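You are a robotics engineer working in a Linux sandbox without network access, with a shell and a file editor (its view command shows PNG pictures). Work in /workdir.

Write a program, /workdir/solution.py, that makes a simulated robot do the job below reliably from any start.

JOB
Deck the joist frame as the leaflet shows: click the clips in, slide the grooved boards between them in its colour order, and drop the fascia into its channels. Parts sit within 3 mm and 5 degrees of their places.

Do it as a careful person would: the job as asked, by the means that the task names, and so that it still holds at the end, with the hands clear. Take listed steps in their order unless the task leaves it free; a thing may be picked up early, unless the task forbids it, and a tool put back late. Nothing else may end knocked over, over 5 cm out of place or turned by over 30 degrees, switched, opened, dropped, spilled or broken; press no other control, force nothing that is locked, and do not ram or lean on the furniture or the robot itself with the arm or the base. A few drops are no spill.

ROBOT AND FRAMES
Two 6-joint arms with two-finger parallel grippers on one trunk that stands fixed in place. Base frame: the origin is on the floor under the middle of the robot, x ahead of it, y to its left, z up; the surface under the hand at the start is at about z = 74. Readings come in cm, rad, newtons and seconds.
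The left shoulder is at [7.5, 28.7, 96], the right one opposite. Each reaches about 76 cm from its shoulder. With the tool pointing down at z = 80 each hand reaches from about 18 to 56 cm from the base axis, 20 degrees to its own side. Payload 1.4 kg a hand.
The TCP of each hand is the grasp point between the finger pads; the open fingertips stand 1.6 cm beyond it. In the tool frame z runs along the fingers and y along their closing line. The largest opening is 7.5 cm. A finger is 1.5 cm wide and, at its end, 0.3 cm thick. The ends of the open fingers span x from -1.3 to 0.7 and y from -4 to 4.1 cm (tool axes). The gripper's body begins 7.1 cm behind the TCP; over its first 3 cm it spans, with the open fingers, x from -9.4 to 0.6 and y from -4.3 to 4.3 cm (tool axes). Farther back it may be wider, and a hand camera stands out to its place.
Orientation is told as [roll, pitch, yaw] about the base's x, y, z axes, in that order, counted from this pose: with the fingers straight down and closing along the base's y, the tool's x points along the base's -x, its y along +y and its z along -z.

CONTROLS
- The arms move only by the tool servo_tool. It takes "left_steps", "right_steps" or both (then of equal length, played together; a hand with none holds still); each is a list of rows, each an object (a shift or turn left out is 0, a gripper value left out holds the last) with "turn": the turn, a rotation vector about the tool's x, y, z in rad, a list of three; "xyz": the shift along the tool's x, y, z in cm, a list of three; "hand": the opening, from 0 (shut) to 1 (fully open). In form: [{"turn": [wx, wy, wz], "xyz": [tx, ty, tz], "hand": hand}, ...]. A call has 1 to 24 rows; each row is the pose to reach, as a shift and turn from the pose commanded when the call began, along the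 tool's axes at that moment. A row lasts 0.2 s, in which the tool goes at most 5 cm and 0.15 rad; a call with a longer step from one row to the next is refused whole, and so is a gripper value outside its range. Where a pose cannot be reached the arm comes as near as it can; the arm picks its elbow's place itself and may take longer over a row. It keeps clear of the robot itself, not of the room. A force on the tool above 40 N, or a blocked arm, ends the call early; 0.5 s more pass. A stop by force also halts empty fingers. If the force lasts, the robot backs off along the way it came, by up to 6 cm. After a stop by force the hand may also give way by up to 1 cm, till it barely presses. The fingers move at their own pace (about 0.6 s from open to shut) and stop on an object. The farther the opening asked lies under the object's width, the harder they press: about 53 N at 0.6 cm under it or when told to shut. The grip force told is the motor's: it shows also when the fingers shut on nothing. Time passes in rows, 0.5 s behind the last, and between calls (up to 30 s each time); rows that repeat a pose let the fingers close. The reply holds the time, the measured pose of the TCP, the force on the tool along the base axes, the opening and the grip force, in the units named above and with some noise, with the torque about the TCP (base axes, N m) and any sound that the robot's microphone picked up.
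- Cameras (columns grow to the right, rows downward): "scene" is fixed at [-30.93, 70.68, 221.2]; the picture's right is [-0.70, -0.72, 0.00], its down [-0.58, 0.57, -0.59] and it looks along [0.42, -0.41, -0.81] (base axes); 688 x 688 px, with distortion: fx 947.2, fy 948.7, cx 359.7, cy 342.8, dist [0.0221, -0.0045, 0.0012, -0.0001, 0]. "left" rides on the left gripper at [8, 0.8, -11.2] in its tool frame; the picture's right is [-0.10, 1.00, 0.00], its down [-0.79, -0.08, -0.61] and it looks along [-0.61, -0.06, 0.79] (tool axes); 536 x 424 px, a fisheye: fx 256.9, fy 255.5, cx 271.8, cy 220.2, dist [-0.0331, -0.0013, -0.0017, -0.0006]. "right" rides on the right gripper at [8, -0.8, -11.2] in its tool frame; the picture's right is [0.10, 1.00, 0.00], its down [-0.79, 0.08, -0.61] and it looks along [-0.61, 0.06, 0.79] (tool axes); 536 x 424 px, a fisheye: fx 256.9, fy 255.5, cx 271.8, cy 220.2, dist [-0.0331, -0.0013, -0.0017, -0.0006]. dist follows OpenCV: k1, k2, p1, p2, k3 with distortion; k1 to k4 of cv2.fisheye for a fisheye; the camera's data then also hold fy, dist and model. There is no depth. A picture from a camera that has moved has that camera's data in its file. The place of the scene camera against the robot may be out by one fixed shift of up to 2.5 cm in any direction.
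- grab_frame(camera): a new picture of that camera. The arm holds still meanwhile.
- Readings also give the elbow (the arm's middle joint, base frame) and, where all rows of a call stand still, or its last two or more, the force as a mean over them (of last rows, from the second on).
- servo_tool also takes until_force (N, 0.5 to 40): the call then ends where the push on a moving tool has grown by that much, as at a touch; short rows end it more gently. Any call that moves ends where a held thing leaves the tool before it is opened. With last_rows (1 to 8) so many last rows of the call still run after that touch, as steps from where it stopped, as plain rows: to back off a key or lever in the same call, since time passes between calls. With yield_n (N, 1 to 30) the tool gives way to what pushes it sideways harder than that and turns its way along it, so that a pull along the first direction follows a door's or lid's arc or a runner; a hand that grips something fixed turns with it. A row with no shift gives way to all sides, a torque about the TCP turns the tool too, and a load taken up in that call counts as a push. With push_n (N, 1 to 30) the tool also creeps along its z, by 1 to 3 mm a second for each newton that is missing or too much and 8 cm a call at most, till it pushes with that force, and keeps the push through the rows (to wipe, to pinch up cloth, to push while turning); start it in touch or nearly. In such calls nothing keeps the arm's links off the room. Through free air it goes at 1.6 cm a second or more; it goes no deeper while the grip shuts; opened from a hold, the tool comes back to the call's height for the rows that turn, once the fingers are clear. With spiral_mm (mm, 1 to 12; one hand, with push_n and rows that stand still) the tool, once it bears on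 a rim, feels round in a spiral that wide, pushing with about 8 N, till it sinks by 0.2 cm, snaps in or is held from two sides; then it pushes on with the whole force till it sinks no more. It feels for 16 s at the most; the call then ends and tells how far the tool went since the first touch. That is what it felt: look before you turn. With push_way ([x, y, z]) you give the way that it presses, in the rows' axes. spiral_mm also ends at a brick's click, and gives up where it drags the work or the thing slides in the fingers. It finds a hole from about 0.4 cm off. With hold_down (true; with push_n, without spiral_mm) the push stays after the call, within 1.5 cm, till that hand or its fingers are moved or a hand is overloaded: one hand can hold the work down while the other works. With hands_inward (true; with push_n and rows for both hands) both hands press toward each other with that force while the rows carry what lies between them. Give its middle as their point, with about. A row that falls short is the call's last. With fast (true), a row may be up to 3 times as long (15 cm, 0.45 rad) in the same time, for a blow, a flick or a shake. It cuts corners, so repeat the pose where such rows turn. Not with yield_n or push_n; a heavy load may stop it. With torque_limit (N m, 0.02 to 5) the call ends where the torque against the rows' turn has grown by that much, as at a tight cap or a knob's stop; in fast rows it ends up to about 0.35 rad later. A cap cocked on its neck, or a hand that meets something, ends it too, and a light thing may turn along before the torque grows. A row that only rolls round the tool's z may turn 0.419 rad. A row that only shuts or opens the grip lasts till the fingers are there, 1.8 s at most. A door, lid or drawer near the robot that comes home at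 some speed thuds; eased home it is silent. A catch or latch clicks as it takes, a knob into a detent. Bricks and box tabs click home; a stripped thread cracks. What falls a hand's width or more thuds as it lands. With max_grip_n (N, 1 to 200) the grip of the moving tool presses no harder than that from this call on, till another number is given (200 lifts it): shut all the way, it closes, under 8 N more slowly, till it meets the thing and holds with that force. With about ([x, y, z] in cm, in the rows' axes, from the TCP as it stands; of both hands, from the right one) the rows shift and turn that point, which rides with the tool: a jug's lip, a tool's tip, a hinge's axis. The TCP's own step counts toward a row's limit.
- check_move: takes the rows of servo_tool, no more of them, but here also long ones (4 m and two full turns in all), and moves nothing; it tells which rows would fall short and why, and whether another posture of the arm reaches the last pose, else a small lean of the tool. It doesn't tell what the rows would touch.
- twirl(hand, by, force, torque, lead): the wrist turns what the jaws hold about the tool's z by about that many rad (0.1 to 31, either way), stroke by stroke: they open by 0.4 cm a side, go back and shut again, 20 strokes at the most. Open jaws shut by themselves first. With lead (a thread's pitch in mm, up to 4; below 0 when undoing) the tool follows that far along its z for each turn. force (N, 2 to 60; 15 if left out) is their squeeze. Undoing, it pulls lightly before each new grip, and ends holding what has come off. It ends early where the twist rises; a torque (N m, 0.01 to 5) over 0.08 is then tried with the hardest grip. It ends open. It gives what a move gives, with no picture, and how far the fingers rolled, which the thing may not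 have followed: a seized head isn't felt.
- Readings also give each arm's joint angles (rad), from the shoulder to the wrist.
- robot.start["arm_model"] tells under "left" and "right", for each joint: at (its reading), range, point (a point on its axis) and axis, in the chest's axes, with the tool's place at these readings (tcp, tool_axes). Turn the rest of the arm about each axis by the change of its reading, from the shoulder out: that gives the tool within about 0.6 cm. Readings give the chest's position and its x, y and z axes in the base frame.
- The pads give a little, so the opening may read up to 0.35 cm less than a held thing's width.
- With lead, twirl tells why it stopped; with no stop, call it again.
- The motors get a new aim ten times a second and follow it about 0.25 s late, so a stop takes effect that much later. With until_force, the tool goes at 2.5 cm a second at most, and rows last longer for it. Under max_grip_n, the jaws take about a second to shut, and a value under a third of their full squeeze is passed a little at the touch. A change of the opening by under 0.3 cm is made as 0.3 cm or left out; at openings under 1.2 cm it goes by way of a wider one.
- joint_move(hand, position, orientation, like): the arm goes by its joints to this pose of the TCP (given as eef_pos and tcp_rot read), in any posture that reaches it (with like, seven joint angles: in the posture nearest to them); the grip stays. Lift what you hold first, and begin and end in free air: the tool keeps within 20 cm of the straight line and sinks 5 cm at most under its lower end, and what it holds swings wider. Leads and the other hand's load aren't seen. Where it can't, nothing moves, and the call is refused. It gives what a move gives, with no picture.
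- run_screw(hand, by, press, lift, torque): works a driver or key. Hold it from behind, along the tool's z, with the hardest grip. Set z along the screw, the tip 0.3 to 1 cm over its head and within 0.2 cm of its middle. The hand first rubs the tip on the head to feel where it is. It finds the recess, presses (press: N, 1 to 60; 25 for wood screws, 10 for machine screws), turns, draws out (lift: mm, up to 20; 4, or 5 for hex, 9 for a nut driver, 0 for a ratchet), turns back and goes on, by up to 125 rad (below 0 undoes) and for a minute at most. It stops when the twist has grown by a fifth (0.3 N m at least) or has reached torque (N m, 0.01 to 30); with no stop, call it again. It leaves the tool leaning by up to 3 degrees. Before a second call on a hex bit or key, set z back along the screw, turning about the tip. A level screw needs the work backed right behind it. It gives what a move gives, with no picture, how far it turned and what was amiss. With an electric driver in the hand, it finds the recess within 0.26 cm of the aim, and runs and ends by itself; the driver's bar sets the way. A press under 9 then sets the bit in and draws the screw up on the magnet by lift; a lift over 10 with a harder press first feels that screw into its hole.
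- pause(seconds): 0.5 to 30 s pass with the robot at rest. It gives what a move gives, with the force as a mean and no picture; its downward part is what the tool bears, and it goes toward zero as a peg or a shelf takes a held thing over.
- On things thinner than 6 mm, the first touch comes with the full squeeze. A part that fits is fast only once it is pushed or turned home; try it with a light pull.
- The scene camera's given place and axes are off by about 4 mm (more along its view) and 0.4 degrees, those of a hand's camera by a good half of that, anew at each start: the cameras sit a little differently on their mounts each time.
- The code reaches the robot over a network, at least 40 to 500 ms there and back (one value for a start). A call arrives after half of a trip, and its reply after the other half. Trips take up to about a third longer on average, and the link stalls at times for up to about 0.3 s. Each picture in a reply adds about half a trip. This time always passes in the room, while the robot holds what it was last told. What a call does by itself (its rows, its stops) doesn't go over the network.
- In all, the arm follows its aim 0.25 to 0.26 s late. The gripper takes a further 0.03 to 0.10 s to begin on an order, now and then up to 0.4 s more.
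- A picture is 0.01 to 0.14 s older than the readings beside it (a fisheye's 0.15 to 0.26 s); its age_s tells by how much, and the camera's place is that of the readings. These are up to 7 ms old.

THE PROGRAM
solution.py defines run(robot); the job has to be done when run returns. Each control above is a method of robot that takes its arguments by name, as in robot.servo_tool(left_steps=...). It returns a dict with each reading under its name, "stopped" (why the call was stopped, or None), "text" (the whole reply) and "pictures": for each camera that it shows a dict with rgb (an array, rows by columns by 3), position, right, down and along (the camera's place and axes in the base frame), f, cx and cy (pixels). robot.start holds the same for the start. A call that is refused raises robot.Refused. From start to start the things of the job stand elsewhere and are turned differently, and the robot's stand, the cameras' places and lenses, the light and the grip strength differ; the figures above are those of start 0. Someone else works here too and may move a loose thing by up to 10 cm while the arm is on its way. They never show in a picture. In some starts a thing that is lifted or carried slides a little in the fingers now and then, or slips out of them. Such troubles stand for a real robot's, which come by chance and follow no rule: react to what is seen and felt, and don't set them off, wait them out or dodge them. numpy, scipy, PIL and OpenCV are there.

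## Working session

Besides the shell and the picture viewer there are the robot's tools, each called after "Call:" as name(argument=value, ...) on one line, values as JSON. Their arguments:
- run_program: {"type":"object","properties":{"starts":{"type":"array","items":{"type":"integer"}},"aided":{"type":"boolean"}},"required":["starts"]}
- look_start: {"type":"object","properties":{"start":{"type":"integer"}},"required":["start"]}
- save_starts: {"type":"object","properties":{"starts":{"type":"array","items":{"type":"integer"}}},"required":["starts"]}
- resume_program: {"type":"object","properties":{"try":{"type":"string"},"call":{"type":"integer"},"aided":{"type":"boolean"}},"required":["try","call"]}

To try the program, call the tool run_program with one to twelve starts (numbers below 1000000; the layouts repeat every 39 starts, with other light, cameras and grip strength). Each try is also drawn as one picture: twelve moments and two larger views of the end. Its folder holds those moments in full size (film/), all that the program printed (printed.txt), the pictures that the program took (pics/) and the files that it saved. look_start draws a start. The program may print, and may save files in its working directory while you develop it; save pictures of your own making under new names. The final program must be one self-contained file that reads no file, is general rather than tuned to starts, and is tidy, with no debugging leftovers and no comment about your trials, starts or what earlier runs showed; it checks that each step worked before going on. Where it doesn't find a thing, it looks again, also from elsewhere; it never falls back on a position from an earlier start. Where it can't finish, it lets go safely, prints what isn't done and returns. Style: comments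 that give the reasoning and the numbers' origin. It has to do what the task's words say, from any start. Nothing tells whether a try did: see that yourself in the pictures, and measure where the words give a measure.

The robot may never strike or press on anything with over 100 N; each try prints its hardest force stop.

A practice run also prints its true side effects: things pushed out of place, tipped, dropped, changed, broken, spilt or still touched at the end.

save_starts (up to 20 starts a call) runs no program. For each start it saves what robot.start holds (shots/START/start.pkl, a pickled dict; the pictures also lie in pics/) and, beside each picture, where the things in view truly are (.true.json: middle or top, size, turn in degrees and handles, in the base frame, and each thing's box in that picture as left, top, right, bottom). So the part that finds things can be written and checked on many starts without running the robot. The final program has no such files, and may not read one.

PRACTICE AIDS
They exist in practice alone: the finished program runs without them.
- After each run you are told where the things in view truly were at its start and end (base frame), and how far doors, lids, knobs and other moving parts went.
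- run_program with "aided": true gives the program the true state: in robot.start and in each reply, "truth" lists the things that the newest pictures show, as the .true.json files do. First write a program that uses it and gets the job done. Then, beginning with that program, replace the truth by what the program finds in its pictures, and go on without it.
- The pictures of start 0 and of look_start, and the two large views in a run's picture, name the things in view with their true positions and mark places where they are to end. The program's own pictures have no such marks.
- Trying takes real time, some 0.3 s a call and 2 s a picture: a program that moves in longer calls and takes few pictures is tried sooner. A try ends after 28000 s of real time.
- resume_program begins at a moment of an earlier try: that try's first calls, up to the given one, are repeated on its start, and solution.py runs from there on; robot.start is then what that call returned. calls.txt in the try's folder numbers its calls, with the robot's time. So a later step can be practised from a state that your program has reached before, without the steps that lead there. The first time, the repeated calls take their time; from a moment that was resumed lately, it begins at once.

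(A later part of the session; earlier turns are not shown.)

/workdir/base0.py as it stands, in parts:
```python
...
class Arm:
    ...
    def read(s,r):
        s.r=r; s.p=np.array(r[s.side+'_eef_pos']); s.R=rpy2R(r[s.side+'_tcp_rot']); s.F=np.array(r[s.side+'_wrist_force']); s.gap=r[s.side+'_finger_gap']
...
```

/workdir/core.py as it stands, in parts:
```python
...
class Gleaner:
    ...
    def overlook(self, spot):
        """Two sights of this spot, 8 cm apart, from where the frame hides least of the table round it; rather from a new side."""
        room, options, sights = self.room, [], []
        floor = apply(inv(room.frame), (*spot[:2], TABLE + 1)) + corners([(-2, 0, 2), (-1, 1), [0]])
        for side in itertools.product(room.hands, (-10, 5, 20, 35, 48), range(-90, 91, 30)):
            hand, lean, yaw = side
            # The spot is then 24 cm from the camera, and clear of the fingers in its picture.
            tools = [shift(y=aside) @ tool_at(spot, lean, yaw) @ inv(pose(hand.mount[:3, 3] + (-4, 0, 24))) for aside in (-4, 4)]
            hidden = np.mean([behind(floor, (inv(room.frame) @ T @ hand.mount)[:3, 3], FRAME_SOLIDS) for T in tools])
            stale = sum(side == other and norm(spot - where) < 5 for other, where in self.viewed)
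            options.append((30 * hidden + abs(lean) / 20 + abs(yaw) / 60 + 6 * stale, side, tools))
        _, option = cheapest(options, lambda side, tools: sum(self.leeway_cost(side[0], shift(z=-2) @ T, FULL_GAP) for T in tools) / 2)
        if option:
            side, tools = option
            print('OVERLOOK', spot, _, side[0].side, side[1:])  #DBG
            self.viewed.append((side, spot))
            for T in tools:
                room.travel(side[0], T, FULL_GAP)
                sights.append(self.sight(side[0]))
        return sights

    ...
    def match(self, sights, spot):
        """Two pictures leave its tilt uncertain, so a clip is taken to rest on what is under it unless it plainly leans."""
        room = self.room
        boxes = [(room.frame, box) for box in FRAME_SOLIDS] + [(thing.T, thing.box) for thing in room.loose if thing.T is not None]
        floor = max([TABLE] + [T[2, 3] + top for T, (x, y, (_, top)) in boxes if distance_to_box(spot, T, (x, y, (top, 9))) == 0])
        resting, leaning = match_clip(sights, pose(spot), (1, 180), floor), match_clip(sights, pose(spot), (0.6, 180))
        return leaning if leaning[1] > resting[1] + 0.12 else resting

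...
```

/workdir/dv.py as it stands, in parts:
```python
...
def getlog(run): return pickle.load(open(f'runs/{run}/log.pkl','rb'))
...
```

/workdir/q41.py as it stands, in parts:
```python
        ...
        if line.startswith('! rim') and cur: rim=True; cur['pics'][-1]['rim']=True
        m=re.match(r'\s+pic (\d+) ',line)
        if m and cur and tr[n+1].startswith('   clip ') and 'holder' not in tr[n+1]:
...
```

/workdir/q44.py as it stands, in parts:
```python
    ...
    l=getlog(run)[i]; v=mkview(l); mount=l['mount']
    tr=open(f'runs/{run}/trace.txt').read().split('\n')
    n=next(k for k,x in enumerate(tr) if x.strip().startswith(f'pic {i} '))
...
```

Call:
run_program(starts=[342,343,344,345,346,347,348,349,350,351], aided=true)

```text
start 342: the program ran to its end; ended at 491 s after 238 calls; force stops 0; side effects: none; picture: runs/077_start342/film.png
truly, at the start (base frame, cm): grey grooved board middle [46.3, 31.5, 75.2], turned -97.0 degrees; beige grooved board middle [50.8, 41.1, 75.2], turned -93.0 degrees; red grooved board middle [32.9, 37.4, 75.2], turned 0.0 degrees; white fascia board middle [23.6, -16.8, 77.7], turned -82.0 degrees; black deck clip middle [35.2, -13.0, 76.6], turned -74.0 degrees; black deck clip middle [36.2, -16.7, 76.6], turned -74.0 degrees; black deck clip middle [37.3, -20.3, 76.6], turned -74.0 degrees; black deck clip middle [38.4, -24.0, 76.6], turned -74.0 degrees; black deck clip middle [40.0, -11.6, 76.6], turned -74.0 degrees; black deck clip middle [41.0, -15.3, 76.6], turned -74.0 degrees; black deck clip middle [42.1, -18.9, 76.6], turned -74.0 degrees; black deck clip middle [43.2, -22.6, 76.6], turned -74.0 degrees; folded blue t-shirt middle [34.7, -55.2, 77.1], turned -89.0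 degrees; folded blue t-shirt middle [35.0, -54.8, 75.0], turned -91.0 degrees; clip holder middle [39.2, -17.8, 75.0], turned -74.0 degrees
truly, at the end (base frame, cm): grey grooved board middle [46.3, 31.5, 75.2], turned -97.0 degrees; beige grooved board middle [50.8, 41.1, 75.2], turned -93.0 degrees; red grooved board middle [32.9, 37.4, 75.2], turned 0.0 degrees; white fascia board middle [23.6, -16.8, 77.7], turned -82.0 degrees; black deck clip middle [38.2, 19.6, 79.6], turned 90.0 degrees; black deck clip middle [38.2, 13.2, 79.6], turned -90.0 degrees; black deck clip middle [38.2, 6.8, 79.6], turned -90.0 degrees; black deck clip middle [38.2, -23.9, 76.6], turned -74.0 degrees; black deck clip middle [39.8, -11.6, 76.6], turned -74.0 degrees; black deck clip middle [40.9, -15.2, 76.6], turned -74.0 degrees; black deck clip middle [41.9, -18.9, 76.6], turned -74.0 degrees; black deck clip middle [43.0, -22.5, 76.6], turned -74.0 degrees; clip holder middle [39.0, -17.8, 75.0], turned -74.0 degrees; deck leaflet middle [68.7, 11.2, 87.3], turned -92.0 degrees; orange border piece middle [37.2, 58.9, 75.1], turned -1.0 degrees; brown border piece middle [37.2, 65.5, 75.1], turned 1.0 degrees
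!DROP [(-17, -3, -4, 74)]
!GLEAN [-16.  -3.  -4.] 74 left 4 False [ 0. 15. 12.] [74]
!GLEAN [-18.   8.  -4.] 74 left 4 False [ -0.  28. -90.] [74]
!GLEAN [  5. -20.  -3.] 0 right 1.7 False [ -0. -30.  89.] [0]
!-> True 283
! 335.7 ['heard: thud']
!DROP [(-1, 0, -3, 0)]
!GLEAN [-1. -0. -3.] 0 left 1.7 False [  0. -25.  -1.] [0]
!-> True 62
!DROP [(-13, -33, -3, 0)]
!GLEAN [-13. -33.  -3.] 0 right 1.7 False [ 18. -10.   6.] [0]
!-> True 72
 76 pics 547s

start 343: the program ran to its end; ended at 382 s after 194 calls; force stops 0; side effects: none; picture: runs/077_start343/film.png
truly, at the start (base frame, cm): grey grooved board middle [48.4, 31.8, 75.2], turned -101.0 degrees; beige grooved board middle [49.3, 42.2, 75.2], turned -96.0 degrees; red grooved board middle [28.5, 37.9, 75.2], turned 17.0 degrees; white fascia board middle [26.3, -8.3, 77.7], turned -60.0 degrees; black deck clip middle [48.1, -12.5, 76.6], turned -105.0 degrees; black deck clip middle [47.1, -16.2, 76.6], turned -105.0 degrees; black deck clip middle [46.2, -19.9, 76.6], turned -105.0 degrees; black deck clip middle [45.2, -23.6, 76.6], turned -105.0 degrees; black deck clip middle [52.9, -13.8, 76.6], turned -105.0 degrees; black deck clip middle [52.0, -17.5, 76.6], turned -105.0 degrees; black deck clip middle [51.0, -21.1, 76.6], turned -105.0 degrees; black deck clip middle [50.0, -24.8, 76.6], turned -105.0 degrees; folded blue t-shirt middle [34.8, -55.2, 77.1], turned -89.0 degrees; folded blue t-shirt middle [35.1, -54.8, 75.0], turned -91.0 degrees; clip holder middle [49.1, -18.7, 75.0], turned -105.0 degrees
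truly, at the end (base frame, cm): grey grooved board middle [48.4, 31.8, 75.2], turned -101.0 degrees; beige grooved board middle [49.3, 42.2, 75.2], turned -96.0 degrees; red grooved board middle [28.5, 37.9, 75.2], turned 17.0 degrees; white fascia board middle [26.3, -8.3, 77.7], turned -60.0 degrees; black deck clip middle [20.5, 6.5, 75.3], turned -6.0 degrees; black deck clip middle [38.2, 19.6, 79.6], turned -90.0 degrees; black deck clip middle [46.1, -19.9, 76.6], turned -104.0 degrees; black deck clip middle [45.2, -23.6, 76.6], turned -104.0 degrees; black deck clip middle [52.8, -13.7, 76.6], turned -104.0 degrees; black deck clip middle [51.9, -17.4, 76.6], turned -104.0 degrees; black deck clip middle [50.9, -21.1, 76.6], turned -104.0 degrees; black deck clip middle [50.0, -24.8, 76.6], turned -104.0 degrees; folded blue t-shirt middle [34.8, -55.2, 77.1], turned -89.0 degrees; folded blue t-shirt middle [35.1, -54.8, 75.0], turned -91.0 degrees; deck leaflet middle [68.6, 13.8, 87.3], turned -91.0 degrees; orange border piece middle [37.2, 58.9, 75.1], turned -1.0 degrees
!DROP [(6, -24, -2, 90)]
!GLEAN [  7. -24.  -2.] 83 right 3.3 True [  0. -10.   0.] [90]
!GLEAN [ -6. -20.  -4.] 90 right 3.3 False [  0. -10.  -3.] [90]
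!GLEAN [-18.   0.  -4.] 90 left 3.3 False [  0. -45. -92.] [90]
! 260.8 225.9 the fingers missed the fallen clip
!GLEAN [-23.  -3.  -4.] 90 right 3.3 False [ 0. 15. 84.] [90]
! 291.5 318.5 the fingers missed the fallen clip
!-> False 352
 62 pics 466s

start 344: the program ran to its end; ended at 536 s after 265 calls; force stops 0; side effects: none; picture: runs/077_start344/film.png
truly, at the start (base frame, cm): grey grooved board middle [61.5, 20.7, 75.2], turned -95.0 degrees; beige grooved board middle [67.4, 30.9, 75.2], turned -103.0 degrees; red grooved board middle [37.6, 27.1, 75.2], turned -62.0 degrees; white fascia board middle [30.6, -24.2, 77.7], turned -86.0 degrees; black deck clip middle [41.9, -24.6, 76.6], turned -74.0 degrees; black deck clip middle [43.0, -28.2, 76.6], turned -74.0 degrees; black deck clip middle [44.0, -31.9, 76.6], turned -74.0 degrees; black deck clip middle [45.1, -35.5, 76.6], turned -74.0 degrees; black deck clip middle [46.7, -23.2, 76.6], turned -74.0 degrees; black deck clip middle [47.8, -26.8, 76.6], turned -74.0 degrees; black deck clip middle [48.8, -30.5, 76.6], turned -74.0 degrees; black deck clip middle [49.9, -34.1, 76.6], turned -74.0 degrees; folded blue t-shirt middle [44.7, -65.2, 77.1], turned -89.0 degrees; folded blue t-shirt middle [45.0, -64.8, 75.0], turned -91.0 degrees; clip holder middle [45.9, -29.3, 75.0], turned -74.0 degrees
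truly, at the end (base frame, cm): grey grooved board middle [61.5, 20.7, 75.2], turned -95.0 degrees; beige grooved board middle [67.4, 30.9, 75.2], turned -103.0 degrees; red grooved board middle [37.6, 27.1, 75.2], turned -62.0 degrees; white fascia board middle [30.6, -24.2, 77.7], turned -86.0 degrees; black deck clip middle [48.2, 9.6, 79.6], turned -90.0 degrees; black deck clip middle [48.2, 3.2, 79.6], turned -89.0 degrees; black deck clip middle [48.2, -3.2, 79.6], turned 89.0 degrees; black deck clip middle [44.9, -35.6, 76.6], turned -73.0 degrees; black deck clip middle [46.5, -23.2, 76.6], turned -73.0 degrees; black deck clip middle [47.6, -26.9, 76.6], turned -73.0 degrees; black deck clip middle [48.7, -30.5, 76.6], turned -73.0 degrees; black deck clip middle [49.7, -34.2, 76.6], turned -73.0 degrees; clip holder middle [45.7, -29.4, 75.0], turned -73.0 degrees; orange border piece middle [47.2, 48.9, 75.1], turned -1.0 degrees; brown border piece middle [47.2, 55.5, 75.1], turned 1.0 degrees; deck leaflet middle [83.2, 2.3, 87.3], turned -91.0 degrees
!DROP [(-12, -24, -1, 0)]
!GLEAN [-12. -24.  -1.] 0 right 1.7 False [ -0. -40.  17.] [0]
!-> True 58
!DROP [(1, -5, -4, 74)]
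!GLEAN [ 1. -6. -4.] 74 right 4.9 True [  0. -30.  -0.] [74]
!GLEAN [-21.   4.  -4.] 74 right 4 False [  0.  28. -26.] [74]
! 191.4 216.3 what the right hand held has slipped out
!GLEAN [-20.   1.  -4.] 74 left 4 False [ -0. -38. -31.] [74]
!GLEAN [-22.   0.  -3.] 0 left 1.7 False [  0. -30. -31.] [0]
!-> True 230
!DROP [(-1, -4, -4, 74)]
!GLEAN [-1. -4. -4.] 74 right 4 False [  0. -20.   1.] [74]
!GLEAN [-22.  -0.  -4.] 74 right 4 False [  0.  28. -29.] [74]
!GLEAN [-18.  -1.  -3.] 0 right 1.7 False [  0. -25.  61.] [0]
!-> True 180
 78 pics 555s

start 345: the program ran to its end; ended at 838 s after 403 calls; force stops 0; side effects: none; picture: runs/077_start345/film.png
truly, at the start (base frame, cm): grey grooved board middle [59.1, 25.7, 75.2], turned -81.0 degrees; beige grooved board middle [59.4, 37.6, 75.2], turned 103.0 degrees; red grooved board middle [37.5, 22.5, 75.2], turned 99.0 degrees; white fascia board middle [33.8, -17.6, 77.7], turned -75.0 degrees; black deck clip middle [48.8, -16.2, 76.6], turned -109.0 degrees; black deck clip middle [47.5, -19.8, 76.6], turned -109.0 degrees; black deck clip middle [46.3, -23.4, 76.6], turned -109.0 degrees; black deck clip middle [45.0, -27.0, 76.6], turned -109.0 degrees; black deck clip middle [53.5, -17.9, 76.6], turned -109.0 degrees; black deck clip middle [52.2, -21.4, 76.6], turned -109.0 degrees; black deck clip middle [51.0, -25.0, 76.6], turned -109.0 degrees; black deck clip middle [49.7, -28.6, 76.6], turned -109.0 degrees; folded blue t-shirt middle [44.8, -60.2, 77.1], turned -89.0 degrees; folded blue t-shirt middle [45.1, -59.8, 75.0], turned -91.0 degrees; clip holder middle [49.3, -22.4, 75.0], turned -109.0 degrees
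truly, at the end (base frame, cm): grey grooved board middle [59.1, 25.7, 75.2], turned -81.0 degrees; beige grooved board middle [59.4, 37.6, 75.2], turned 103.0 degrees; red grooved board middle [37.5, 22.5, 75.2], turned 99.0 degrees; white fascia board middle [33.8, -17.6, 77.7], turned -75.0 degrees; black deck clip middle [48.2, 14.6, 79.6], turned -89.0 degrees; black deck clip middle [48.2, 8.2, 79.6], turned 91.0 degrees; black deck clip middle [48.2, 1.8, 79.6], turned 90.0 degrees; black deck clip middle [44.9, -27.0, 76.6], turned -108.0 degrees; black deck clip middle [53.2, -17.8, 76.6], turned -108.0 degrees; black deck clip middle [52.0, -21.4, 76.6], turned -108.0 degrees; black deck clip middle [50.9, -25.0, 76.6], turned -108.0 degrees; black deck clip middle [49.6, -28.6, 76.6], turned -108.0 degrees; clip holder middle [49.1, -22.4, 75.0], turned -108.0 degrees; deck leaflet middle [80.6, 3.5, 87.3], turned -93.0 degrees; folded blue t-shirt middle [44.8, -60.2, 77.1], turned -89.0 degrees; folded blue t-shirt middle [45.1, -59.8, 75.0], turned -91.0 degrees
!DROP [(0, -4, -4, 74)]
!GLEAN [ 1. -4. -4.] 74 left 4 False [ -0. -30.   6.] [74]
!GLEAN [-22.   0.  -4.] 74 right 4 False [  0.  28. -30.] [74]
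!GLEAN [-17.   9.  -3.] 0 left 1.7 False [  0. -30. -30.] [0]
! 190.2 157.1 the fingers missed the fallen clip
!GLEAN [-23.   8.  -4.] 90 left 3.3 False [   0.  -45. -107.] [90]
!GLEAN [-16.   4.  -4.] 74 left 4 False [  0. -10.  -0.] [74]
!GLEAN [-22.  -0.  -4.] 74 right 4 False [ -0.  28. -31.] [74]
!GLEAN [-17.   9.  -3.] 0 left 1.7 False [  0. -30. -29.] [0]
!-> True 388
!DROP [(-2, -2, -4, 74)]
!GLEAN [-2. -1. -4.] 74 left 4.5 True [-18. -10.   3.] [74]
!GLEAN [-18.  -1.  -4.] 74 left 4 False [  0. -38. -62.] [74]
!GLEAN [-22.   0.  -3.] 0 left 1.7 False [ -0. -30. -28.] [0]
!-> True 182
!DROP [(-15, -25, -4, 74)]
!GLEAN [-15. -25.  -4.] 74 right 4.8 True [0. 0. 0.] [74]
!GLEAN [-22.  -1.  -4.] 74 right 4 False [  0.  28. -30.] [74]
!GLEAN [-18.   9.  -3.] 0 left 1.7 False [ -0. -30. -29.] [0]
!-> True 192
 120 pics 816s

start 346: the program ran to its end; ended at 635 s after 297 calls; force stops 1, the hardest at 40 N; side effects: none; picture: runs/077_start346/film.png
truly, at the start (base frame, cm): grey grooved board middle [51.4, 32.9, 75.2], turned -87.0 degrees; beige grooved board middle [62.9, 42.4, 75.2], turned -78.0 degrees; red grooved board middle [29.2, 39.0, 75.2], turned 24.0 degrees; white fascia board middle [26.5, -7.3, 77.7], turned -91.0 degrees; black deck clip middle [41.1, -15.3, 76.6], turned -104.0 degrees; black deck clip middle [40.2, -18.9, 76.6], turned -104.0 degrees; black deck clip middle [39.3, -22.6, 76.6], turned -104.0 degrees; black deck clip middle [38.3, -26.3, 76.6], turned -104.0 degrees; black deck clip middle [46.0, -16.5, 76.6], turned -104.0 degrees; black deck clip middle [45.0, -20.2, 76.6], turned -104.0 degrees; black deck clip middle [44.1, -23.8, 76.6], turned -104.0 degrees; black deck clip middle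 [43.2, -27.5, 76.6], turned -104.0 degrees; clip holder middle [42.2, -21.4, 75.0], turned -104.0 degrees
truly, at the end (base frame, cm): grey grooved board middle [51.4, 32.9, 75.2], turned -87.0 degrees; beige grooved board middle [62.9, 42.4, 75.2], turned -78.0 degrees; red grooved board middle [29.2, 39.0, 75.2], turned 24.0 degrees; white fascia board middle [26.5, -7.3, 77.7], turned -91.0 degrees; black deck clip middle [43.2, 19.6, 79.6], turned 90.0 degrees; black deck clip middle [43.2, 6.8, 79.6], turned -90.0 degrees; black deck clip middle [39.0, -22.6, 76.6], turned -103.0 degrees; black deck clip middle [43.2, 13.2, 79.6], turned 90.0 degrees; black deck clip middle [45.7, -16.5, 76.6], turned -103.0 degrees; black deck clip middle [44.8, -20.1, 76.6], turned -104.0 degrees; black deck clip middle [43.9, -23.8, 76.6], turned -104.0 degrees; black deck clip middle [43.0, -27.5, 76.6], turned -104.0 degrees; clip holder middle [41.9, -21.4, 75.0], turned -104.0 degrees; folded blue t-shirt middle [39.8, -55.2, 77.1], turned -89.0 degrees; deck leaflet middle [74.0, 5.5, 87.3], turned -99.0 degrees; folded blue t-shirt middle [40.1, -54.8, 75.0], turned -91.0 degrees
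!DROP [(-6, -21, -4, 74)]
!GLEAN [ -6. -20.  -4.] 74 right 4 False [ -0. -10.  63.] [74]
!GLEAN [-18.   4.  -4.] 74 left 4 False [  0. -38. -91.] [74]
!GLEAN [-18.   4.  -3.] 0 left 1.7 False [  0. -10.  -1.] [0]
! rim
! rim
!-> True 188
!DROP [(-9, -20, -4, 74)]
!GLEAN [ -9. -21.  -4.] 74 right 4 False [  0. -38.  77.] [74]
!GLEAN [-22.   4.  -3.] 0 left 1.7 False [  0. -15.  61.] [0]
!-> True 124
!DROP [(1, -6, -4, 90)]
!GLEAN [ 2. -6. -4.] 90 right 3.3 False [  0. -38.  -1.] [90]
!GLEAN [-14. -20.  -4.] 90 right 3.3 False [  0. -10.  94.] [90]
!GLEAN [-18.   4.  -4.] 90 left 3.3 False [  0. -38. -94.] [90]
!GLEAN [-18.   4.  -3.] 0 left 1.7 False [  0. -30. -89.] [0]
!-> True 245
 87 pics 649s

start 347: the program ran to its end; ended at 310 s after 171 calls; force stops 0; side effects: none; picture: runs/077_start347/film.png
truly, at the start (base frame, cm): grey grooved board middle [50.6, 21.6, 75.2], turned -95.0 degrees; beige grooved board middle [54.9, 31.9, 75.2], turned -105.0 degrees; red grooved board middle [22.8, 16.4, 75.2], turned 9.0 degrees; white fascia board middle [27.3, -25.6, 77.7], turned -90.0 degrees; black deck clip middle [35.4, -27.0, 76.6], turned -74.0 degrees; black deck clip middle [36.5, -30.7, 76.6], turned -74.0 degrees; black deck clip middle [37.5, -34.3, 76.6], turned -74.0 degrees; black deck clip middle [38.6, -38.0, 76.6], turned -74.0 degrees; black deck clip middle [40.2, -25.6, 76.6], turned -74.0 degrees; black deck clip middle [41.3, -29.3, 76.6], turned -74.0 degrees; black deck clip middle [42.3, -32.9, 76.6], turned -74.0 degrees; black deck clip middle [43.4, -36.6, 76.6], turned -74.0 degrees; clip holder middle [39.4, -31.8, 75.0], turned -74.0 degrees; deck leaflet middle [68.1, -8.9, 87.3], turned -100.0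 degrees
truly, at the end (base frame, cm): grey grooved board middle [50.6, 21.6, 75.2], turned -95.0 degrees; beige grooved board middle [54.9, 31.9, 75.2], turned -105.0 degrees; red grooved board middle [22.8, 16.4, 75.2], turned 9.0 degrees; white fascia board middle [27.3, -25.6, 77.7], turned -90.0 degrees; black deck clip middle [35.6, -26.5, 76.8], turned -119.0 degrees; black deck clip middle [38.2, 3.2, 79.6], turned -90.0 degrees; black deck clip middle [38.2, 9.6, 79.6], turned -90.0 degrees; black deck clip middle [38.5, -37.9, 76.6], turned -74.0 degrees; black deck clip middle [40.2, -25.6, 76.6], turned -73.0 degrees; black deck clip middle [41.2, -29.2, 76.6], turned -74.0 degrees; black deck clip middle [42.2, -32.9, 76.6], turned -74.0 degrees; black deck clip middle [43.3, -36.5, 76.6], turned -74.0 degrees; orange border piece middle [37.2, 48.9, 75.1], turned -1.0 degrees; brown border piece middle [37.2, 55.5, 75.1], turned 1.0 degrees; deck leaflet middle [68.1, -8.9, 87.3], turned -100.0 degrees; brown border piece middle [37.2, 62.1, 75.1], turned 1.0 degrees
!DROP [(1, 4, -4, 90)]
!GLEAN [ 2.  5. -4.] 90 left 3.3 False [ -0. -38.   2.] [90]
!GLEAN [-14.  32.  -4.] 90 left 3.3 False [  0.  33. -59.] [90]
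!GLEAN [-10.  21.  -3.] 0 left 1.7 False [  0. -25. -90.] [0]
!-> True 150
!DROP [(-8, -25, -1, 0)]
!GLEAN [ -8. -25.  -1.] 0 right 1.7 False [  0. -25.  13.] [0]
! 211.2 233.6 the fingers missed the fallen clip
!GLEAN [ -7. -26.  -2.] 74 right 4 False [ 0. 28. 59.] [74]
! 243.8 273.7 the fingers missed the fallen clip
!-> False 110
 54 pics 347s

start 348: the program ran to its end; ended at 384 s after 194 calls; force stops 0; side effects: none; picture: runs/077_start348/film.png
truly, at the start (base frame, cm): grey grooved board middle [45.7, 17.4, 75.2], turned -88.0 degrees; beige grooved board middle [51.2, 27.6, 75.2], turned -109.0 degrees; red grooved board middle [30.0, 21.3, 75.2], turned -10.0 degrees; white fascia board middle [24.9, -25.5, 77.7], turned -61.0 degrees; black deck clip middle [41.2, -28.7, 76.6], turned -105.0 degrees; black deck clip middle [40.2, -32.4, 76.6], turned -105.0 degrees; black deck clip middle [39.2, -36.1, 76.6], turned -105.0 degrees; black deck clip middle [38.3, -39.8, 76.6], turned -105.0 degrees; black deck clip middle [46.1, -30.0, 76.6], turned -105.0 degrees; black deck clip middle [45.1, -33.7, 76.6], turned -105.0 degrees; black deck clip middle [44.1, -37.4, 76.6], turned -105.0 degrees; black deck clip middle [43.1, -41.1, 76.6], turned -105.0 degrees; clip holder middle [42.2, -34.9, 75.0], turned -105.0 degrees; folded blue t-shirt middle [34.7, -70.2, 77.1], turned -89.0 degrees; deck leaflet middle [66.1, -10.1, 87.3], turned -88.0 degrees; folded blue t-shirt middle [35.0, -69.8, 75.0], turned -91.0 degrees
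truly, at the end (base frame, cm): grey grooved board middle [45.7, 17.4, 75.2], turned -88.0 degrees; beige grooved board middle [51.2, 27.6, 75.2], turned -109.0 degrees; red grooved board middle [30.0, 21.3, 75.2], turned -10.0 degrees; white fascia board middle [24.9, -25.5, 77.7], turned -61.0 degrees; black deck clip middle [38.2, 4.6, 79.6], turned -89.0 degrees; black deck clip middle [25.2, 3.6, 75.3], turned 1.0 degrees; black deck clip middle [38.2, -1.8, 79.6], turned -90.0 degrees; black deck clip middle [38.1, -39.8, 76.6], turned -105.0 degrees; black deck clip middle [45.8, -30.0, 76.6], turned -105.0 degrees; black deck clip middle [44.9, -33.7, 76.6], turned -105.0 degrees; black deck clip middle [43.9, -37.3, 76.6], turned -105.0 degrees; black deck clip middle [43.0, -41.0, 76.6], turned -105.0 degrees; orange border piece middle [37.2, 43.9, 75.1], turned -1.0 degrees; brown border piece middle [37.2, 50.5, 75.1], turned 1.0 degrees; deck leaflet middle [66.1, -10.1, 87.3], turned -88.0 degrees; brown border piece middle [37.2, 57.1, 75.1], turned 1.0 degrees
! 28.9 ['heard: thud']
!DROP [(1, 5, -4, 90)]
!GLEAN [ 1.  5. -4.] 90 left 3.3 False [  0. -38.  -3.] [90]
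!GLEAN [-18.  12.  -4.] 90 left 3.3 False [  0.  33. -91.] [90]
!GLEAN [-18.   1.  -3.] 0 left 1.7 False [ -0. -25. -89.] [0]
!-> True 172
!DROP [(-4, -16, -3, 0)]
!GLEAN [ -4. -15.  -3.] 0 right 1.7 False [  0. -25. -12.] [0]
! 235.6 268.6 the fingers missed the fallen clip
!GLEAN [-11. -16.  -4.] 90 right 3.3 False [ -0.  15. -51.] [90]
!GLEAN [-18.   8.  -4.] 90 left 3.3 False [  0.  33. -90.] [90]
! 350.2 334.3 the left arm was stopped on its way
!-> False 160
 59 pics 418s

start 349: the program ran to its end; ended at 478 s after 260 calls; force stops 0; side effects: none; picture: runs/077_start349/film.png
truly, at the start (base frame, cm): grey grooved board middle [50.7, 38.3, 75.2], turned -87.0 degrees; beige grooved board middle [50.2, 49.0, 75.2], turned -90.0 degrees; red grooved board middle [32.1, 39.3, 75.2], turned -136.0 degrees; white fascia board middle [28.9, -15.0, 77.7], turned -98.0 degrees; black deck clip middle [45.7, -4.8, 76.6], turned -88.0 degrees; black deck clip middle [45.8, -8.6, 76.6], turned -88.0 degrees; black deck clip middle [46.0, -12.4, 76.6], turned -88.0 degrees; black deck clip middle [46.1, -16.2, 76.6], turned -88.0 degrees; black deck clip middle [50.7, -4.6, 76.6], turned -88.0 degrees; black deck clip middle [50.8, -8.4, 76.6], turned -88.0 degrees; black deck clip middle [51.0, -12.2, 76.6], turned -88.0 degrees; black deck clip middle [51.1, -16.0, 76.6], turned -88.0 degrees; folded blue t-shirt middle [34.7, -50.2, 77.1], turned -89.0 degrees; folded blue t-shirt middle [35.0, -49.8, 75.0], turned -91.0 degrees; clip holder middle [48.4, -10.4, 75.0], turned -88.0 degrees; deck leaflet middle [69.6, 6.1, 87.3], turned -101.0 degrees
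truly, at the end (base frame, cm): grey grooved board middle [50.7, 38.3, 75.2], turned -87.0 degrees; beige grooved board middle [50.2, 49.0, 75.2], turned -90.0 degrees; red grooved board middle [32.1, 39.3, 75.2], turned -136.0 degrees; white fascia board middle [28.9, -15.0, 77.7], turned -98.0 degrees; black deck clip middle [38.2, 24.6, 79.6], turned 90.0 degrees; black deck clip middle [38.2, 18.2, 79.6], turned -90.0 degrees; black deck clip middle [38.2, 11.8, 79.6], turned -90.0 degrees; black deck clip middle [45.9, -15.9, 76.6], turned -89.0 degrees; black deck clip middle [50.6, -4.4, 76.6], turned -89.0 degrees; black deck clip middle [50.7, -8.2, 76.6], turned -89.0 degrees; black deck clip middle [50.8, -12.0, 76.6], turned -89.0 degrees; black deck clip middle [50.9, -15.8, 76.6], turned -89.0 degrees; clip holder middle [48.3, -10.2, 75.0], turned -89.0 degrees; deck leaflet middle [69.6, 6.1, 87.3], turned -101.0 degrees; orange border piece middle [37.2, 63.9, 75.1], turned -1.0 degrees; brown border piece middle [37.2, 70.5, 75.1], turned 1.0 degrees
! 29.0 ['heard: thud']
!DROP [(-1, -8, -4, 90)]
!GLEAN [-1. -9. -4.] 90 left 4.8 True [ 0.  0. -0.] [90]
!GLEAN [ -6. -21.  -4.] 90 right 3.3 False [  0. -38. 103.] [90]
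! 107.8 139.3 the fingers missed the fallen clip
!GLEAN [ -7. -29.  -4.] 90 right 3.3 False [  0. -45. 104.] [90]
!GLEAN [ -6. -28.  -3.] 0 right 1.7 False [  0. -30. 119.] [0]
!-> True 269
!DROP [(-2, 0, -3, 0)]
!GLEAN [-1.  0. -3.] 0 left 1.7 False [ -0. -25.  -0.] [0]
! rim
!-> True 86
!DROP [(2, -26, -1, 0)]
!GLEAN [  2. -26.  -1.] 0 right 1.7 False [  0. -30.  -4.] [0]
!-> True 54
 80 pics 529s

start 350: the program ran to its end; ended at 505 s after 224 calls; force stops 0; side effects: none; picture: runs/077_start350/film.png
truly, at the start (base frame, cm): grey grooved board middle [57.3, 21.1, 75.2], turned -84.0 degrees; beige grooved board middle [54.2, 30.2, 75.2], turned -93.0 degrees; red grooved board middle [34.9, 15.9, 75.2], turned 5.0 degrees; white fascia board middle [33.5, -17.7, 77.7], turned -65.0 degrees; black deck clip middle [48.9, -22.4, 76.6], turned -95.0 degrees; black deck clip middle [48.6, -26.1, 76.6], turned -95.0 degrees; black deck clip middle [48.2, -29.9, 76.6], turned -95.0 degrees; black deck clip middle [47.9, -33.7, 76.6], turned -95.0 degrees; black deck clip middle [53.9, -22.8, 76.6], turned -95.0 degrees; black deck clip middle [53.5, -26.6, 76.6], turned -95.0 degrees; black deck clip middle [53.2, -30.4, 76.6], turned -95.0 degrees; black deck clip middle [52.9, -34.1, 76.6], turned -95.0 degrees; folded blue t-shirt middle [44.7, -65.2, 77.1], turned -89.0 degrees; folded blue t-shirt middle [45.0, -64.8, 75.0], turned -91.0 degrees; clip holder middle [50.9, -28.2, 75.0], turned -95.0 degrees
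truly, at the end (base frame, cm): grey grooved board middle [57.3, 21.1, 75.2], turned -84.0 degrees; beige grooved board middle [54.2, 30.2, 75.2], turned -93.0 degrees; red grooved board middle [34.9, 15.9, 75.2], turned 5.0 degrees; white fascia board middle [33.5, -17.7, 77.7], turned -65.0 degrees; black deck clip middle [48.2, 3.2, 79.6], turned -90.0 degrees; black deck clip middle [48.0, -29.9, 76.6], turned -95.0 degrees; black deck clip middle [47.7, -33.7, 76.6], turned -95.0 degrees; black deck clip middle [53.6, -22.7, 76.6], turned -95.0 degrees; black deck clip middle [53.3, -26.5, 76.6], turned -95.0 degrees; black deck clip middle [53.0, -30.3, 76.6], turned -95.0 degrees; black deck clip middle [48.2, 9.6, 79.6], turned 90.0 degrees; clip holder middle [50.7, -28.2, 75.0], turned -95.0 degrees; deck leaflet middle [80.3, 7.5, 87.3], turned -92.0 degrees; orange border piece middle [47.2, 48.9, 75.1], turned -1.0 degrees; brown border piece middle [47.2, 55.5, 75.1], turned 1.0 degrees
!DROP [(-1, -1, -4, 90)]
!GLEAN [-2. -1. -4.] 90 left 3.2 True [-18. -10.   3.] [90]
!GLEAN [-18.   0.  -4.] 90 left 3.3 False [ -0. -45. -58.] [90]
!GLEAN [-10.  20.  -3.] 0 left 1.7 False [   0.  -10. -120.] [0]
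!-> True 168
! 224.1 ['heard: thud']
!DROP [(1, -9, -4, 74)]
! 280.4 240.2 the left arm was stopped on its way
!GLEAN [ 1. -9. -4.] 74 left 4.0 True [-21. -28.  10.] [74]
! 459.9 409.8 the fingers missed the fallen clip
!-> False 279
 75 pics 546s

start 351: the program ran to its end; ended at 486 s after 242 calls; force stops 0; side effects: none; picture: runs/077_start351/film.png
truly, at the start (base frame, cm): grey grooved board middle [67.3, 26.1, 75.2], turned -98.0 degrees; beige grooved board middle [59.8, 37.1, 75.2], turned -91.0 degrees; red grooved board middle [35.6, 23.8, 75.2], turned 30.0 degrees; white fascia board middle [32.8, -18.5, 77.7], turned -101.0 degrees; black deck clip middle [41.6, -18.4, 76.6], turned -83.0 degrees; black deck clip middle [42.0, -22.1, 76.6], turned -83.0 degrees; black deck clip middle [42.4, -25.9, 76.6], turned -83.0 degrees; black deck clip middle [42.8, -29.7, 76.6], turned -83.0 degrees; black deck clip middle [46.5, -17.8, 76.6], turned -83.0 degrees; black deck clip middle [46.9, -21.6, 76.6], turned -83.0 degrees; black deck clip middle [47.4, -25.4, 76.6], turned -83.0 degrees; black deck clip middle [47.8, -29.1, 76.6], turned -83.0 degrees; folded blue t-shirt middle [44.8, -60.2, 77.1], turned -89.0 degrees; folded blue t-shirt middle [45.1, -59.8, 75.0], turned -91.0 degrees; clip holder middle [44.7, -23.7, 75.0], turned -83.0 degrees
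truly, at the end (base frame, cm): grey grooved board middle [67.3, 26.1, 75.2], turned -98.0 degrees; beige grooved board middle [59.8, 37.1, 75.2], turned -91.0 degrees; red grooved board middle [35.6, 23.8, 75.2], turned 30.0 degrees; white fascia board middle [32.8, -18.5, 77.7], turned -101.0 degrees; black deck clip middle [41.3, -18.3, 76.6], turned -84.0 degrees; black deck clip middle [48.2, 14.6, 79.6], turned -90.0 degrees; black deck clip middle [48.2, 8.2, 79.6], turned -90.0 degrees; black deck clip middle [48.2, 1.8, 79.6], turned 91.0 degrees; black deck clip middle [46.3, -17.8, 76.6], turned -84.0 degrees; black deck clip middle [46.7, -21.6, 76.6], turned -84.0 degrees; black deck clip middle [47.1, -25.3, 76.6], turned -84.0 degrees; black deck clip middle [47.5, -29.1, 76.6], turned -84.0 degrees; clip holder middle [44.4, -23.7, 75.0], turned -84.0 degrees; deck leaflet middle [75.8, -1.7, 87.3], turned -88.0 degrees; folded blue t-shirt middle [44.8, -60.2, 77.1], turned -89.0 degrees; folded blue t-shirt middle [45.1, -59.8, 75.0], turned -91.0 degrees
!DROP [(0, -6, -4, 90)]
!GLEAN [ 1. -6. -4.] 90 right 3.3 False [ -0. -30. -11.] [90]
!GLEAN [-22.  -4.  -4.] 90 left 3.3 False [ 0. 33. 74.] [90]
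!GLEAN [-18.  -0.  -3.] 0 left 1.7 False [  0. -30.  30.] [0]
!-> True 168
!DROP [(-11, -29, -1, 0)]
!GLEAN [-11. -29.  -1.] 0 right 1.7 False [  0. -35.   6.] [0]
!-> True 65
!DROP [(7, -18, -4, 74)]
!GLEAN [  7. -17.  -4.] 74 right 5.2 True [  0. -30.  30.] [74]
!GLEAN [-18.   1.  -4.] 74 left 4 False [ -0. -45. -49.] [74]
!GLEAN [-22.  -4.  -3.] 0 left 1.7 False [  0. -30. -60.] [0]
!-> True 186
 75 pics 545s
```

```bash
cd /workdir && cat > q45.py <<'E'
from dv import *
import sys,re,glob
def vec(s): return np.array([float(x) for x in s.split()])
for run in sorted(glob.glob(f'runs/{sys.argv[1]}*')):
    run=run[5:]; tr=open(f'runs/{run}/trace.txt').read().split('\n')
    idx=[n for n,l in enumerate(tr) if l.startswith('Setback: the fingers missed the fallen') or 'Setback: the' in l and 'stopped' in l]
    if not idx: continue
    L=getlog(run)
    for n in idx:
        a=max([k for k in range(n) if tr[k].startswith(('!GLEAN','OVERLOOK'))])
        print('==',run,tr[a][:90],'|',tr[n][9:])
        for k in range(a+1,n):
            l=tr[k]
            m=re.match(r'\s+pic (\d+)',l)
            if m:
                pic=L[int(m[1])]
                cl=[c for c in pic['truth'] if c['name']=='black deck clip' and min(abs(c['centre'][2]-z) for z in (76.6,79.6))+c['tilt']>.3]
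                print('    pic',m[1],'true',[(c['centre'],c['tilt'],c['yaw']) for c in cl],end=' ')
            elif l.startswith('   frame'): print(l[3:20].strip(),end=' ')
            elif l.startswith('   match'): print(l[3:36])
            elif re.match(r'   [lr] t=',l) and (k>n-7 or 'reach' in l): print('     ',re.sub(r'\s+',' ',l)[:110 if 'reach' not in l else 240])
E
python3 q45.py 077
```

```text
== 077_start343 !GLEAN [-18.   0.  -4.] 90 left 3.3 False [  0. -45. -92.] [90] | the fingers missed the fallen clip.
    pic 44 true [([20.5, 6.5, 75.3], 90, -6.0)] frame 0.90/182 of match 0.68 [21.41  8.52 76.44] [ 
    pic 45 true [([20.5, 6.5, 75.3], 90, -6.0)] frame 0.57/178 BA match 0.14 [22.97  9.92 77.15] [ 
    pic 46 true [([20.5, 6.5, 75.3], 90, -6.0)] frame 0.43/220 BA match -0.18 [23.64  9.63 77.15] [
       l t=254.0 n=3 at [25.44 10.87 75.95] lag [ 0.11 -0.11 0.11] F [0.7 0.9 0.6] gap 3.34/0 
       l t=255.0 n=2 at [25.41 10.87 75.96] lag [ 0.08 -0.11 0.01] F [-0.1 -1.1 -0.1] gap 3.34/0 
       l t=256.4 n=3 at [25.33 10.97 75.95] lag [-0. -0.01 0. ] F [-0.6 0.2 0. ] gap 0.0/41 
       l t=258.0 n=3 at [25.31 10.95 75.95] lag [-0.02 -0.03 0. ] F [-0.8 0.3 0.1] gap 3.3/0 
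       l t=260.8 n=11 at [25.19 11.07 84.73] lag [-0.14 0.09 -0.28] F [ 0.2 -0.2 -1.1] gap 3.3/0 
== 077_start343 !GLEAN [-23.  -3.  -4.] 90 right 3.3 False [ 0. 15. 84.] [90] | the fingers missed the fallen clip.
       r t=297.7 n=4 at [23. 6.37 84.97] lag [-0.23 -0.51 0.14] F [-0.4 -1.9 0.5] gap 3.32/0 ['right hand out of reach, approached as far as the arm can: row 3 (row 3: joint 4 at its end (1 is at the shoulder); short by 0.6 cm and 0.0 rad)']
    pic 51 true [([20.5, 6.5, 75.3], 90, -6.0)] frame 0.99/252 of match 0.88 [20.75  6.64 75.58] [ 
       r t=303.1 n=2 at [20.93 6.63 79.35] lag [ 0.41 -0.35 0.85] F [ 0.2 -1. 0. ] gap 3.32/0 ["right hand out of reach, approached as far as the arm can: row 1 (row 1: the arm would meet the robot's body; short by 0.5 cm and 0.0 rad)"]
    pic 52 true [([20.5, 6.5, 75.3], 90, -6.0)] frame 0.98/151 of match 0.98 [20.77  6.58 75.6 ] [ 
       r t=306.2 n=3 at [21.14 6.43 79.25] lag [ 0.37 -0.33 1.03] F [ 0.1 -0.3 -0.3] gap 3.32/0 ["right hand out of reach, approached as far as the arm can: row 1 (row 1: the arm would meet the robot's body; short by 0.6 cm and 0.0 rad)"]
    pic 53 true [([20.5, 6.5, 75.3], 90, -6.0)] frame 0.97/151 of match 0.96 [20.69  6.56 75.62] [ 
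       r t=309.5 n=5 at [21.03 6.41 79.1 ] lag [ 0.35 -0.34 2.69] F [ 0.9 3.3 -1. ] gap 3.32/0 ["right hand out of reach, approached as far as the arm can: row 1 (row 1: the arm would meet the robot's body; short by 0.4 cm and 0.0 rad)"]
       r t=312.1 n=2 at [21.05 6.42 79.08] lag [0. 0. 0.] F [ 0.1 0.3 -0.9] gap 3.32/0 
       r t=313.5 n=3 at [21.04 6.42 79.07] lag [-0.01 0. -0.01] F [-0.3 -1. 0.2] gap 0.0/42 
       r t=314.9 n=3 at [21.03 6.43 79.07] lag [-0.02 0.01 -0.01] F [-0.4 -1. 0.2] gap 3.3/0 
       r t=316.9 n=11 at [22.36 6.4 84.29] lag [-1.16 -0.02 -3.38] F [-0.7 -0.5 -0.9] gap 3.3/0 ['right hand out of reach, approached as far as the arm can: row 7 (row 7: joint 4 at its end (1 is at the shoulder); short by 1.0 cm and 0.0 rad)']
== 077_start345 !GLEAN [-17.   9.  -3.] 0 left 1.7 False [  0. -30. -30.] [0] | the fingers missed the fallen clip.
    pic 25 true [([35.7, 13.8, 75.8], 0, -119.0)] frame 0.89/169 of match 1.04 [36.22 13.63 76.  ] [ 
    pic 26 true [([29.8, 12.1, 75.3], 90, -17.0)] frame 0.90/141 of match -0.29 [38.18 13.61 78.74] [
    pic 27 true [([29.8, 12.1, 75.3], 90, -17.0)] frame 0.86/133 of match -0.33 [36.91 12.37 77.99] [
       l t=183.7 n=3 at [35.35 14.23 78.37] lag [0.08 0.09 0.18] F [ 0.9 -1.7 -0.1] gap 1.71/0 
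       l t=184.9 n=2 at [35.32 14.21 78.36] lag [ 0.05 0.07 -0.01] F [-0.8 1.5 0.1] gap 1.71/0 
       l t=186.4 n=3 at [35.31 14.2 78.37] lag [0.04 0.06 0. ] F [ 0.4 0. -0.4] gap 0.0/44 
       l t=187.9 n=3 at [35.28 14.15 78.35] lag [ 0.01 0.01 -0.02] F [ 0.1 0.4 -0.5] gap 1.69/0 
       l t=190.2 n=8 at [35.15 14.2 84.65] lag [-0.12 0.06 -0.33] F [ 0.7 -0.1 -0.5] gap 1.69/0 
== 077_start347 !GLEAN [ -8. -25.  -1.] 0 right 1.7 False [  0. -25.  13.] [0] | the fingers missed the fallen clip.
    pic 38 true [([35.7, -26.5, 76.8], 74, -119.0)] frame 0.98/291 of match 0.46 [ 36.43 -26.02  76.96]
    pic 39 true [([35.7, -26.5, 76.8], 74, -119.0)] frame 0.96/286 of match 0.38 [ 34.9  -26.25  78.17]
    pic 40 true [([35.7, -26.5, 76.8], 74, -119.0)] frame 0.94/285 of match 0.39 [ 35.43 -26.17  77.57]
       r t=228.0 n=3 at [ 35.27 -24.9 80.38] lag [ 0.41 -0.2 0.13] F [-0.6 -0.4 0.7] gap 1.71/0 
       r t=229.0 n=2 at [ 35.21 -24.94 80.33] lag [ 0.35 -0.24 -0.05] F [ 0.5 1. -0.5] gap 1.71/0 
       r t=230.4 n=3 at [ 35.2 -24.89 80.35] lag [ 0.34 -0.19 -0.03] F [ 0.5 0.2 -1.1] gap 0.0/38 
       r t=231.8 n=3 at [ 35.17 -24.88 80.34] lag [ 0.31 -0.18 -0.04] F [ 1.3 0.5 -0.8] gap 1.71/0 
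       r t=233.6 n=6 at [ 34.92 -24.83 84.68] lag [ 0.06 -0.13 -0.3 ] F [-0.4 -0.2 -1.1] gap 1.71/0 
== 077_start347 !GLEAN [ -7. -26.  -2.] 74 right 4 False [ 0. 28. 59.] [74] | the fingers missed the fallen clip.
    pic 45 true [([35.7, -26.5, 76.8], 74, -119.0)] frame 0.00/0 BAD match 1.02 [ 36.19 -25.69  75.92]
    pic 46 true [([35.7, -26.5, 76.8], 74, -119.0)] frame 0.00/0 BAD match 1.06 [ 36.25 -25.68  76.01]
    pic 47 true [([35.7, -26.5, 76.8], 74, -119.0)] frame 0.00/0 BAD match 1.07 [ 36.23 -25.74  76.41]
       r t=267.1 n=3 at [ 36.45 -25.66 79.45] lag [ 0.32 -0.35 1.59] F [-1.6 -0.6 6.6] gap 3.98/0 
       r t=268.1 n=2 at [ 36.4 -25.63 79.56] lag [ 0.27 -0.32 0.11] F [-0.1 -0.4 0. ] gap 4.0/0 
       r t=269.5 n=3 at [ 36.47 -25.63 79.47] lag [ 0.34 -0.32 0.02] F [0.7 0.3 0.3] gap 0.0/38 
       r t=271.3 n=3 at [ 36.38 -25.59 79.43] lag [ 0.25 -0.28 -0.02] F [ 0.8 -0.3 0.6] gap 4.0/0 
       r t=273.7 n=9 at [ 36.31 -25.56 86.16] lag [ 0.18 -0.25 -0.27] F [ 0.7 1.3 -0.3] gap 4.0/0 
== 077_start348 !GLEAN [ -4. -15.  -3.] 0 right 1.7 False [  0. -25. -12.] [0] | the fingers missed the fallen clip.
    pic 41 true [([39.2, -20.5, 75.8], 0, -99.0)] frame 0.98/262 of match 0.95 [ 39.27 -20.37  76.43]
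    pic 42 true [([32.8, -22.0, 75.3], 90, -140.0)] frame 0.96/237 of match 0.27 [ 38.83 -18.74  76.78]
    pic 43 true [([32.8, -22.0, 75.3], 90, -140.0)] frame 0.93/229 of match 0.29 [ 39.06 -18.83  76.3 ]
       r t=262.2 n=3 at [ 39.04 -20.32 78.64] lag [ 0.26 -0.29 0.29] F [-0.3 -1.2 2.6] gap 1.71/0 
       r t=263.3 n=2 at [ 39.04 -20.32 78.66] lag [ 0.26 -0.29 0.02] F [-0.5 -0.1 0.9] gap 1.72/0 
       r t=264.7 n=3 at [ 39.05 -20.3 78.65] lag [ 0.27 -0.27 0.01] F [ 0.1 -0.5 -0.1] gap 0.0/37 
       r t=266.2 n=3 at [ 39.04 -20.32 78.65] lag [ 0.26 -0.29 0.01] F [ 0.4 -1.3 1.5] gap 1.69/0 
       r t=268.6 n=8 at [ 38.75 -20.39 84.73] lag [-0.03 -0.36 -0.51] F [ 1. -0.5 -0.3] gap 1.69/0 
== 077_start348 !GLEAN [-18.   8.  -4.] 90 left 3.3 False [  0.  33. -90.] [90] | the left arm was stopped on its way.
       l t=348.6 n=24 at [22.71 5.9 86.79] lag [-1.48 1.64 1.79] F [0.1 2.3 0. ] gap 3.32/0 ["left hand out of reach, approached as far as the arm can: row 22 (row 22: the arm would meet the robot's body; short by 2.3 cm and 0.0 rad)"]
== 077_start349 !GLEAN [ -6. -21.  -4.] 90 right 3.3 False [  0. -38. 103.] [90] | the fingers missed the fallen clip.
    pic 22 true [([37.2, -5.0, 75.3], 90, 12.0)] frame 0.95/263 of match 1.06 [37.42 -5.43 75.11] [ 
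    pic 23 true [([36.2, -13.8, 75.3], 90, 14.0)] frame 0.78/190 of match 0.06 [36.12 -5.47 77.76] [-
    pic 24 true [([36.2, -13.8, 75.3], 90, 14.0)] frame 0.61/186 BA match -0.04 [36.06 -5.55 77.16] [
       r t=132.3 n=3 at [37.69 -6.4 76.11] lag [0.08 0.14 0.25] F [ 0.2 -0.5 -0.1] gap 3.31/0 
       r t=133.3 n=2 at [37.69 -6.41 76.13] lag [0.08 0.13 0.02] F [ 0. 0.9 -0.5] gap 3.31/0 
       r t=134.9 n=3 at [37.65 -6.42 76.11] lag [0.04 0.12 0. ] F [0.1 0.9 0.9] gap 0.0/38 
       r t=136.5 n=3 at [37.66 -6.43 76.11] lag [0.05 0.11 0. ] F [-0.4 -0.9 -0.8] gap 3.3/0 
       r t=139.3 n=11 at [37.49 -6.62 84.73] lag [-0.12 -0.08 -0.34] F [ 0.4 0.4 -1. ] gap 3.3/0 
== 077_start350 OVERLOOK [53.41 -6.41 75.  ] 4.032556062041785 left (48, -90) | the left arm was stopped on its way.
       l t=278.7 n=19 at [53.83 13.19 87.1 ] lag [0.49 8.43 0.48] F [-1.7 0.7 0.5] gap 7.5/0 ['left hand out of reach, approached as far as the arm can: row 9 (row 9: joint 6 at its end (1 is at the shoulder); short by 0.3 cm and 0.035 rad)']
== 077_start350 !GLEAN [ 1. -9. -4.] 74 left 4.0 True [-21. -28.  10.] [74] | the fingers missed the fallen clip.
    pic 66 true [([54.5, -9.2, 74.8], 74, 4.0)] frame 0.95/261 of match 0.42 [53.59 -9.56 75.33] [-
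    pic 67 true [([54.5, -9.2, 74.8], 74, 4.0)] frame 0.86/198 of match 0.00 [ 54.57 -10.53  74.21]
    pic 68 true [([54.5, -9.2, 74.8], 74, 4.0)] frame 0.86/195 of match 0.00 [54.01 -9.72 74.95] [-
       l t=452.3 n=4 at [53.51 -9.3 76.92] lag [-0.39 0.13 0.59] F [-1. 1.9 1.1] gap 4.0/0 
       l t=453.4 n=2 at [53.46 -9.32 76.88] lag [-0.44 0.11 -0.04] F [-0.8 1.1 1.5] gap 4.0/0 
       l t=455.5 n=3 at [53.16 -9.24 77.06] lag [-0.74 0.19 0.14] F [-0.8 1.7 1.5] gap 0.0/40 
       l t=457.0 n=3 at [53.12 -9.3 76.97] lag [-0.78 0.13 0.05] F [-1. 0.9 0.6] gap 4.0/0 
       l t=459.9 n=11 at [53.46 -9.42 84.73] lag [-0.44 0.01 -1.02] F [ 0.1 1. -0.2] gap 4.0/0 
```

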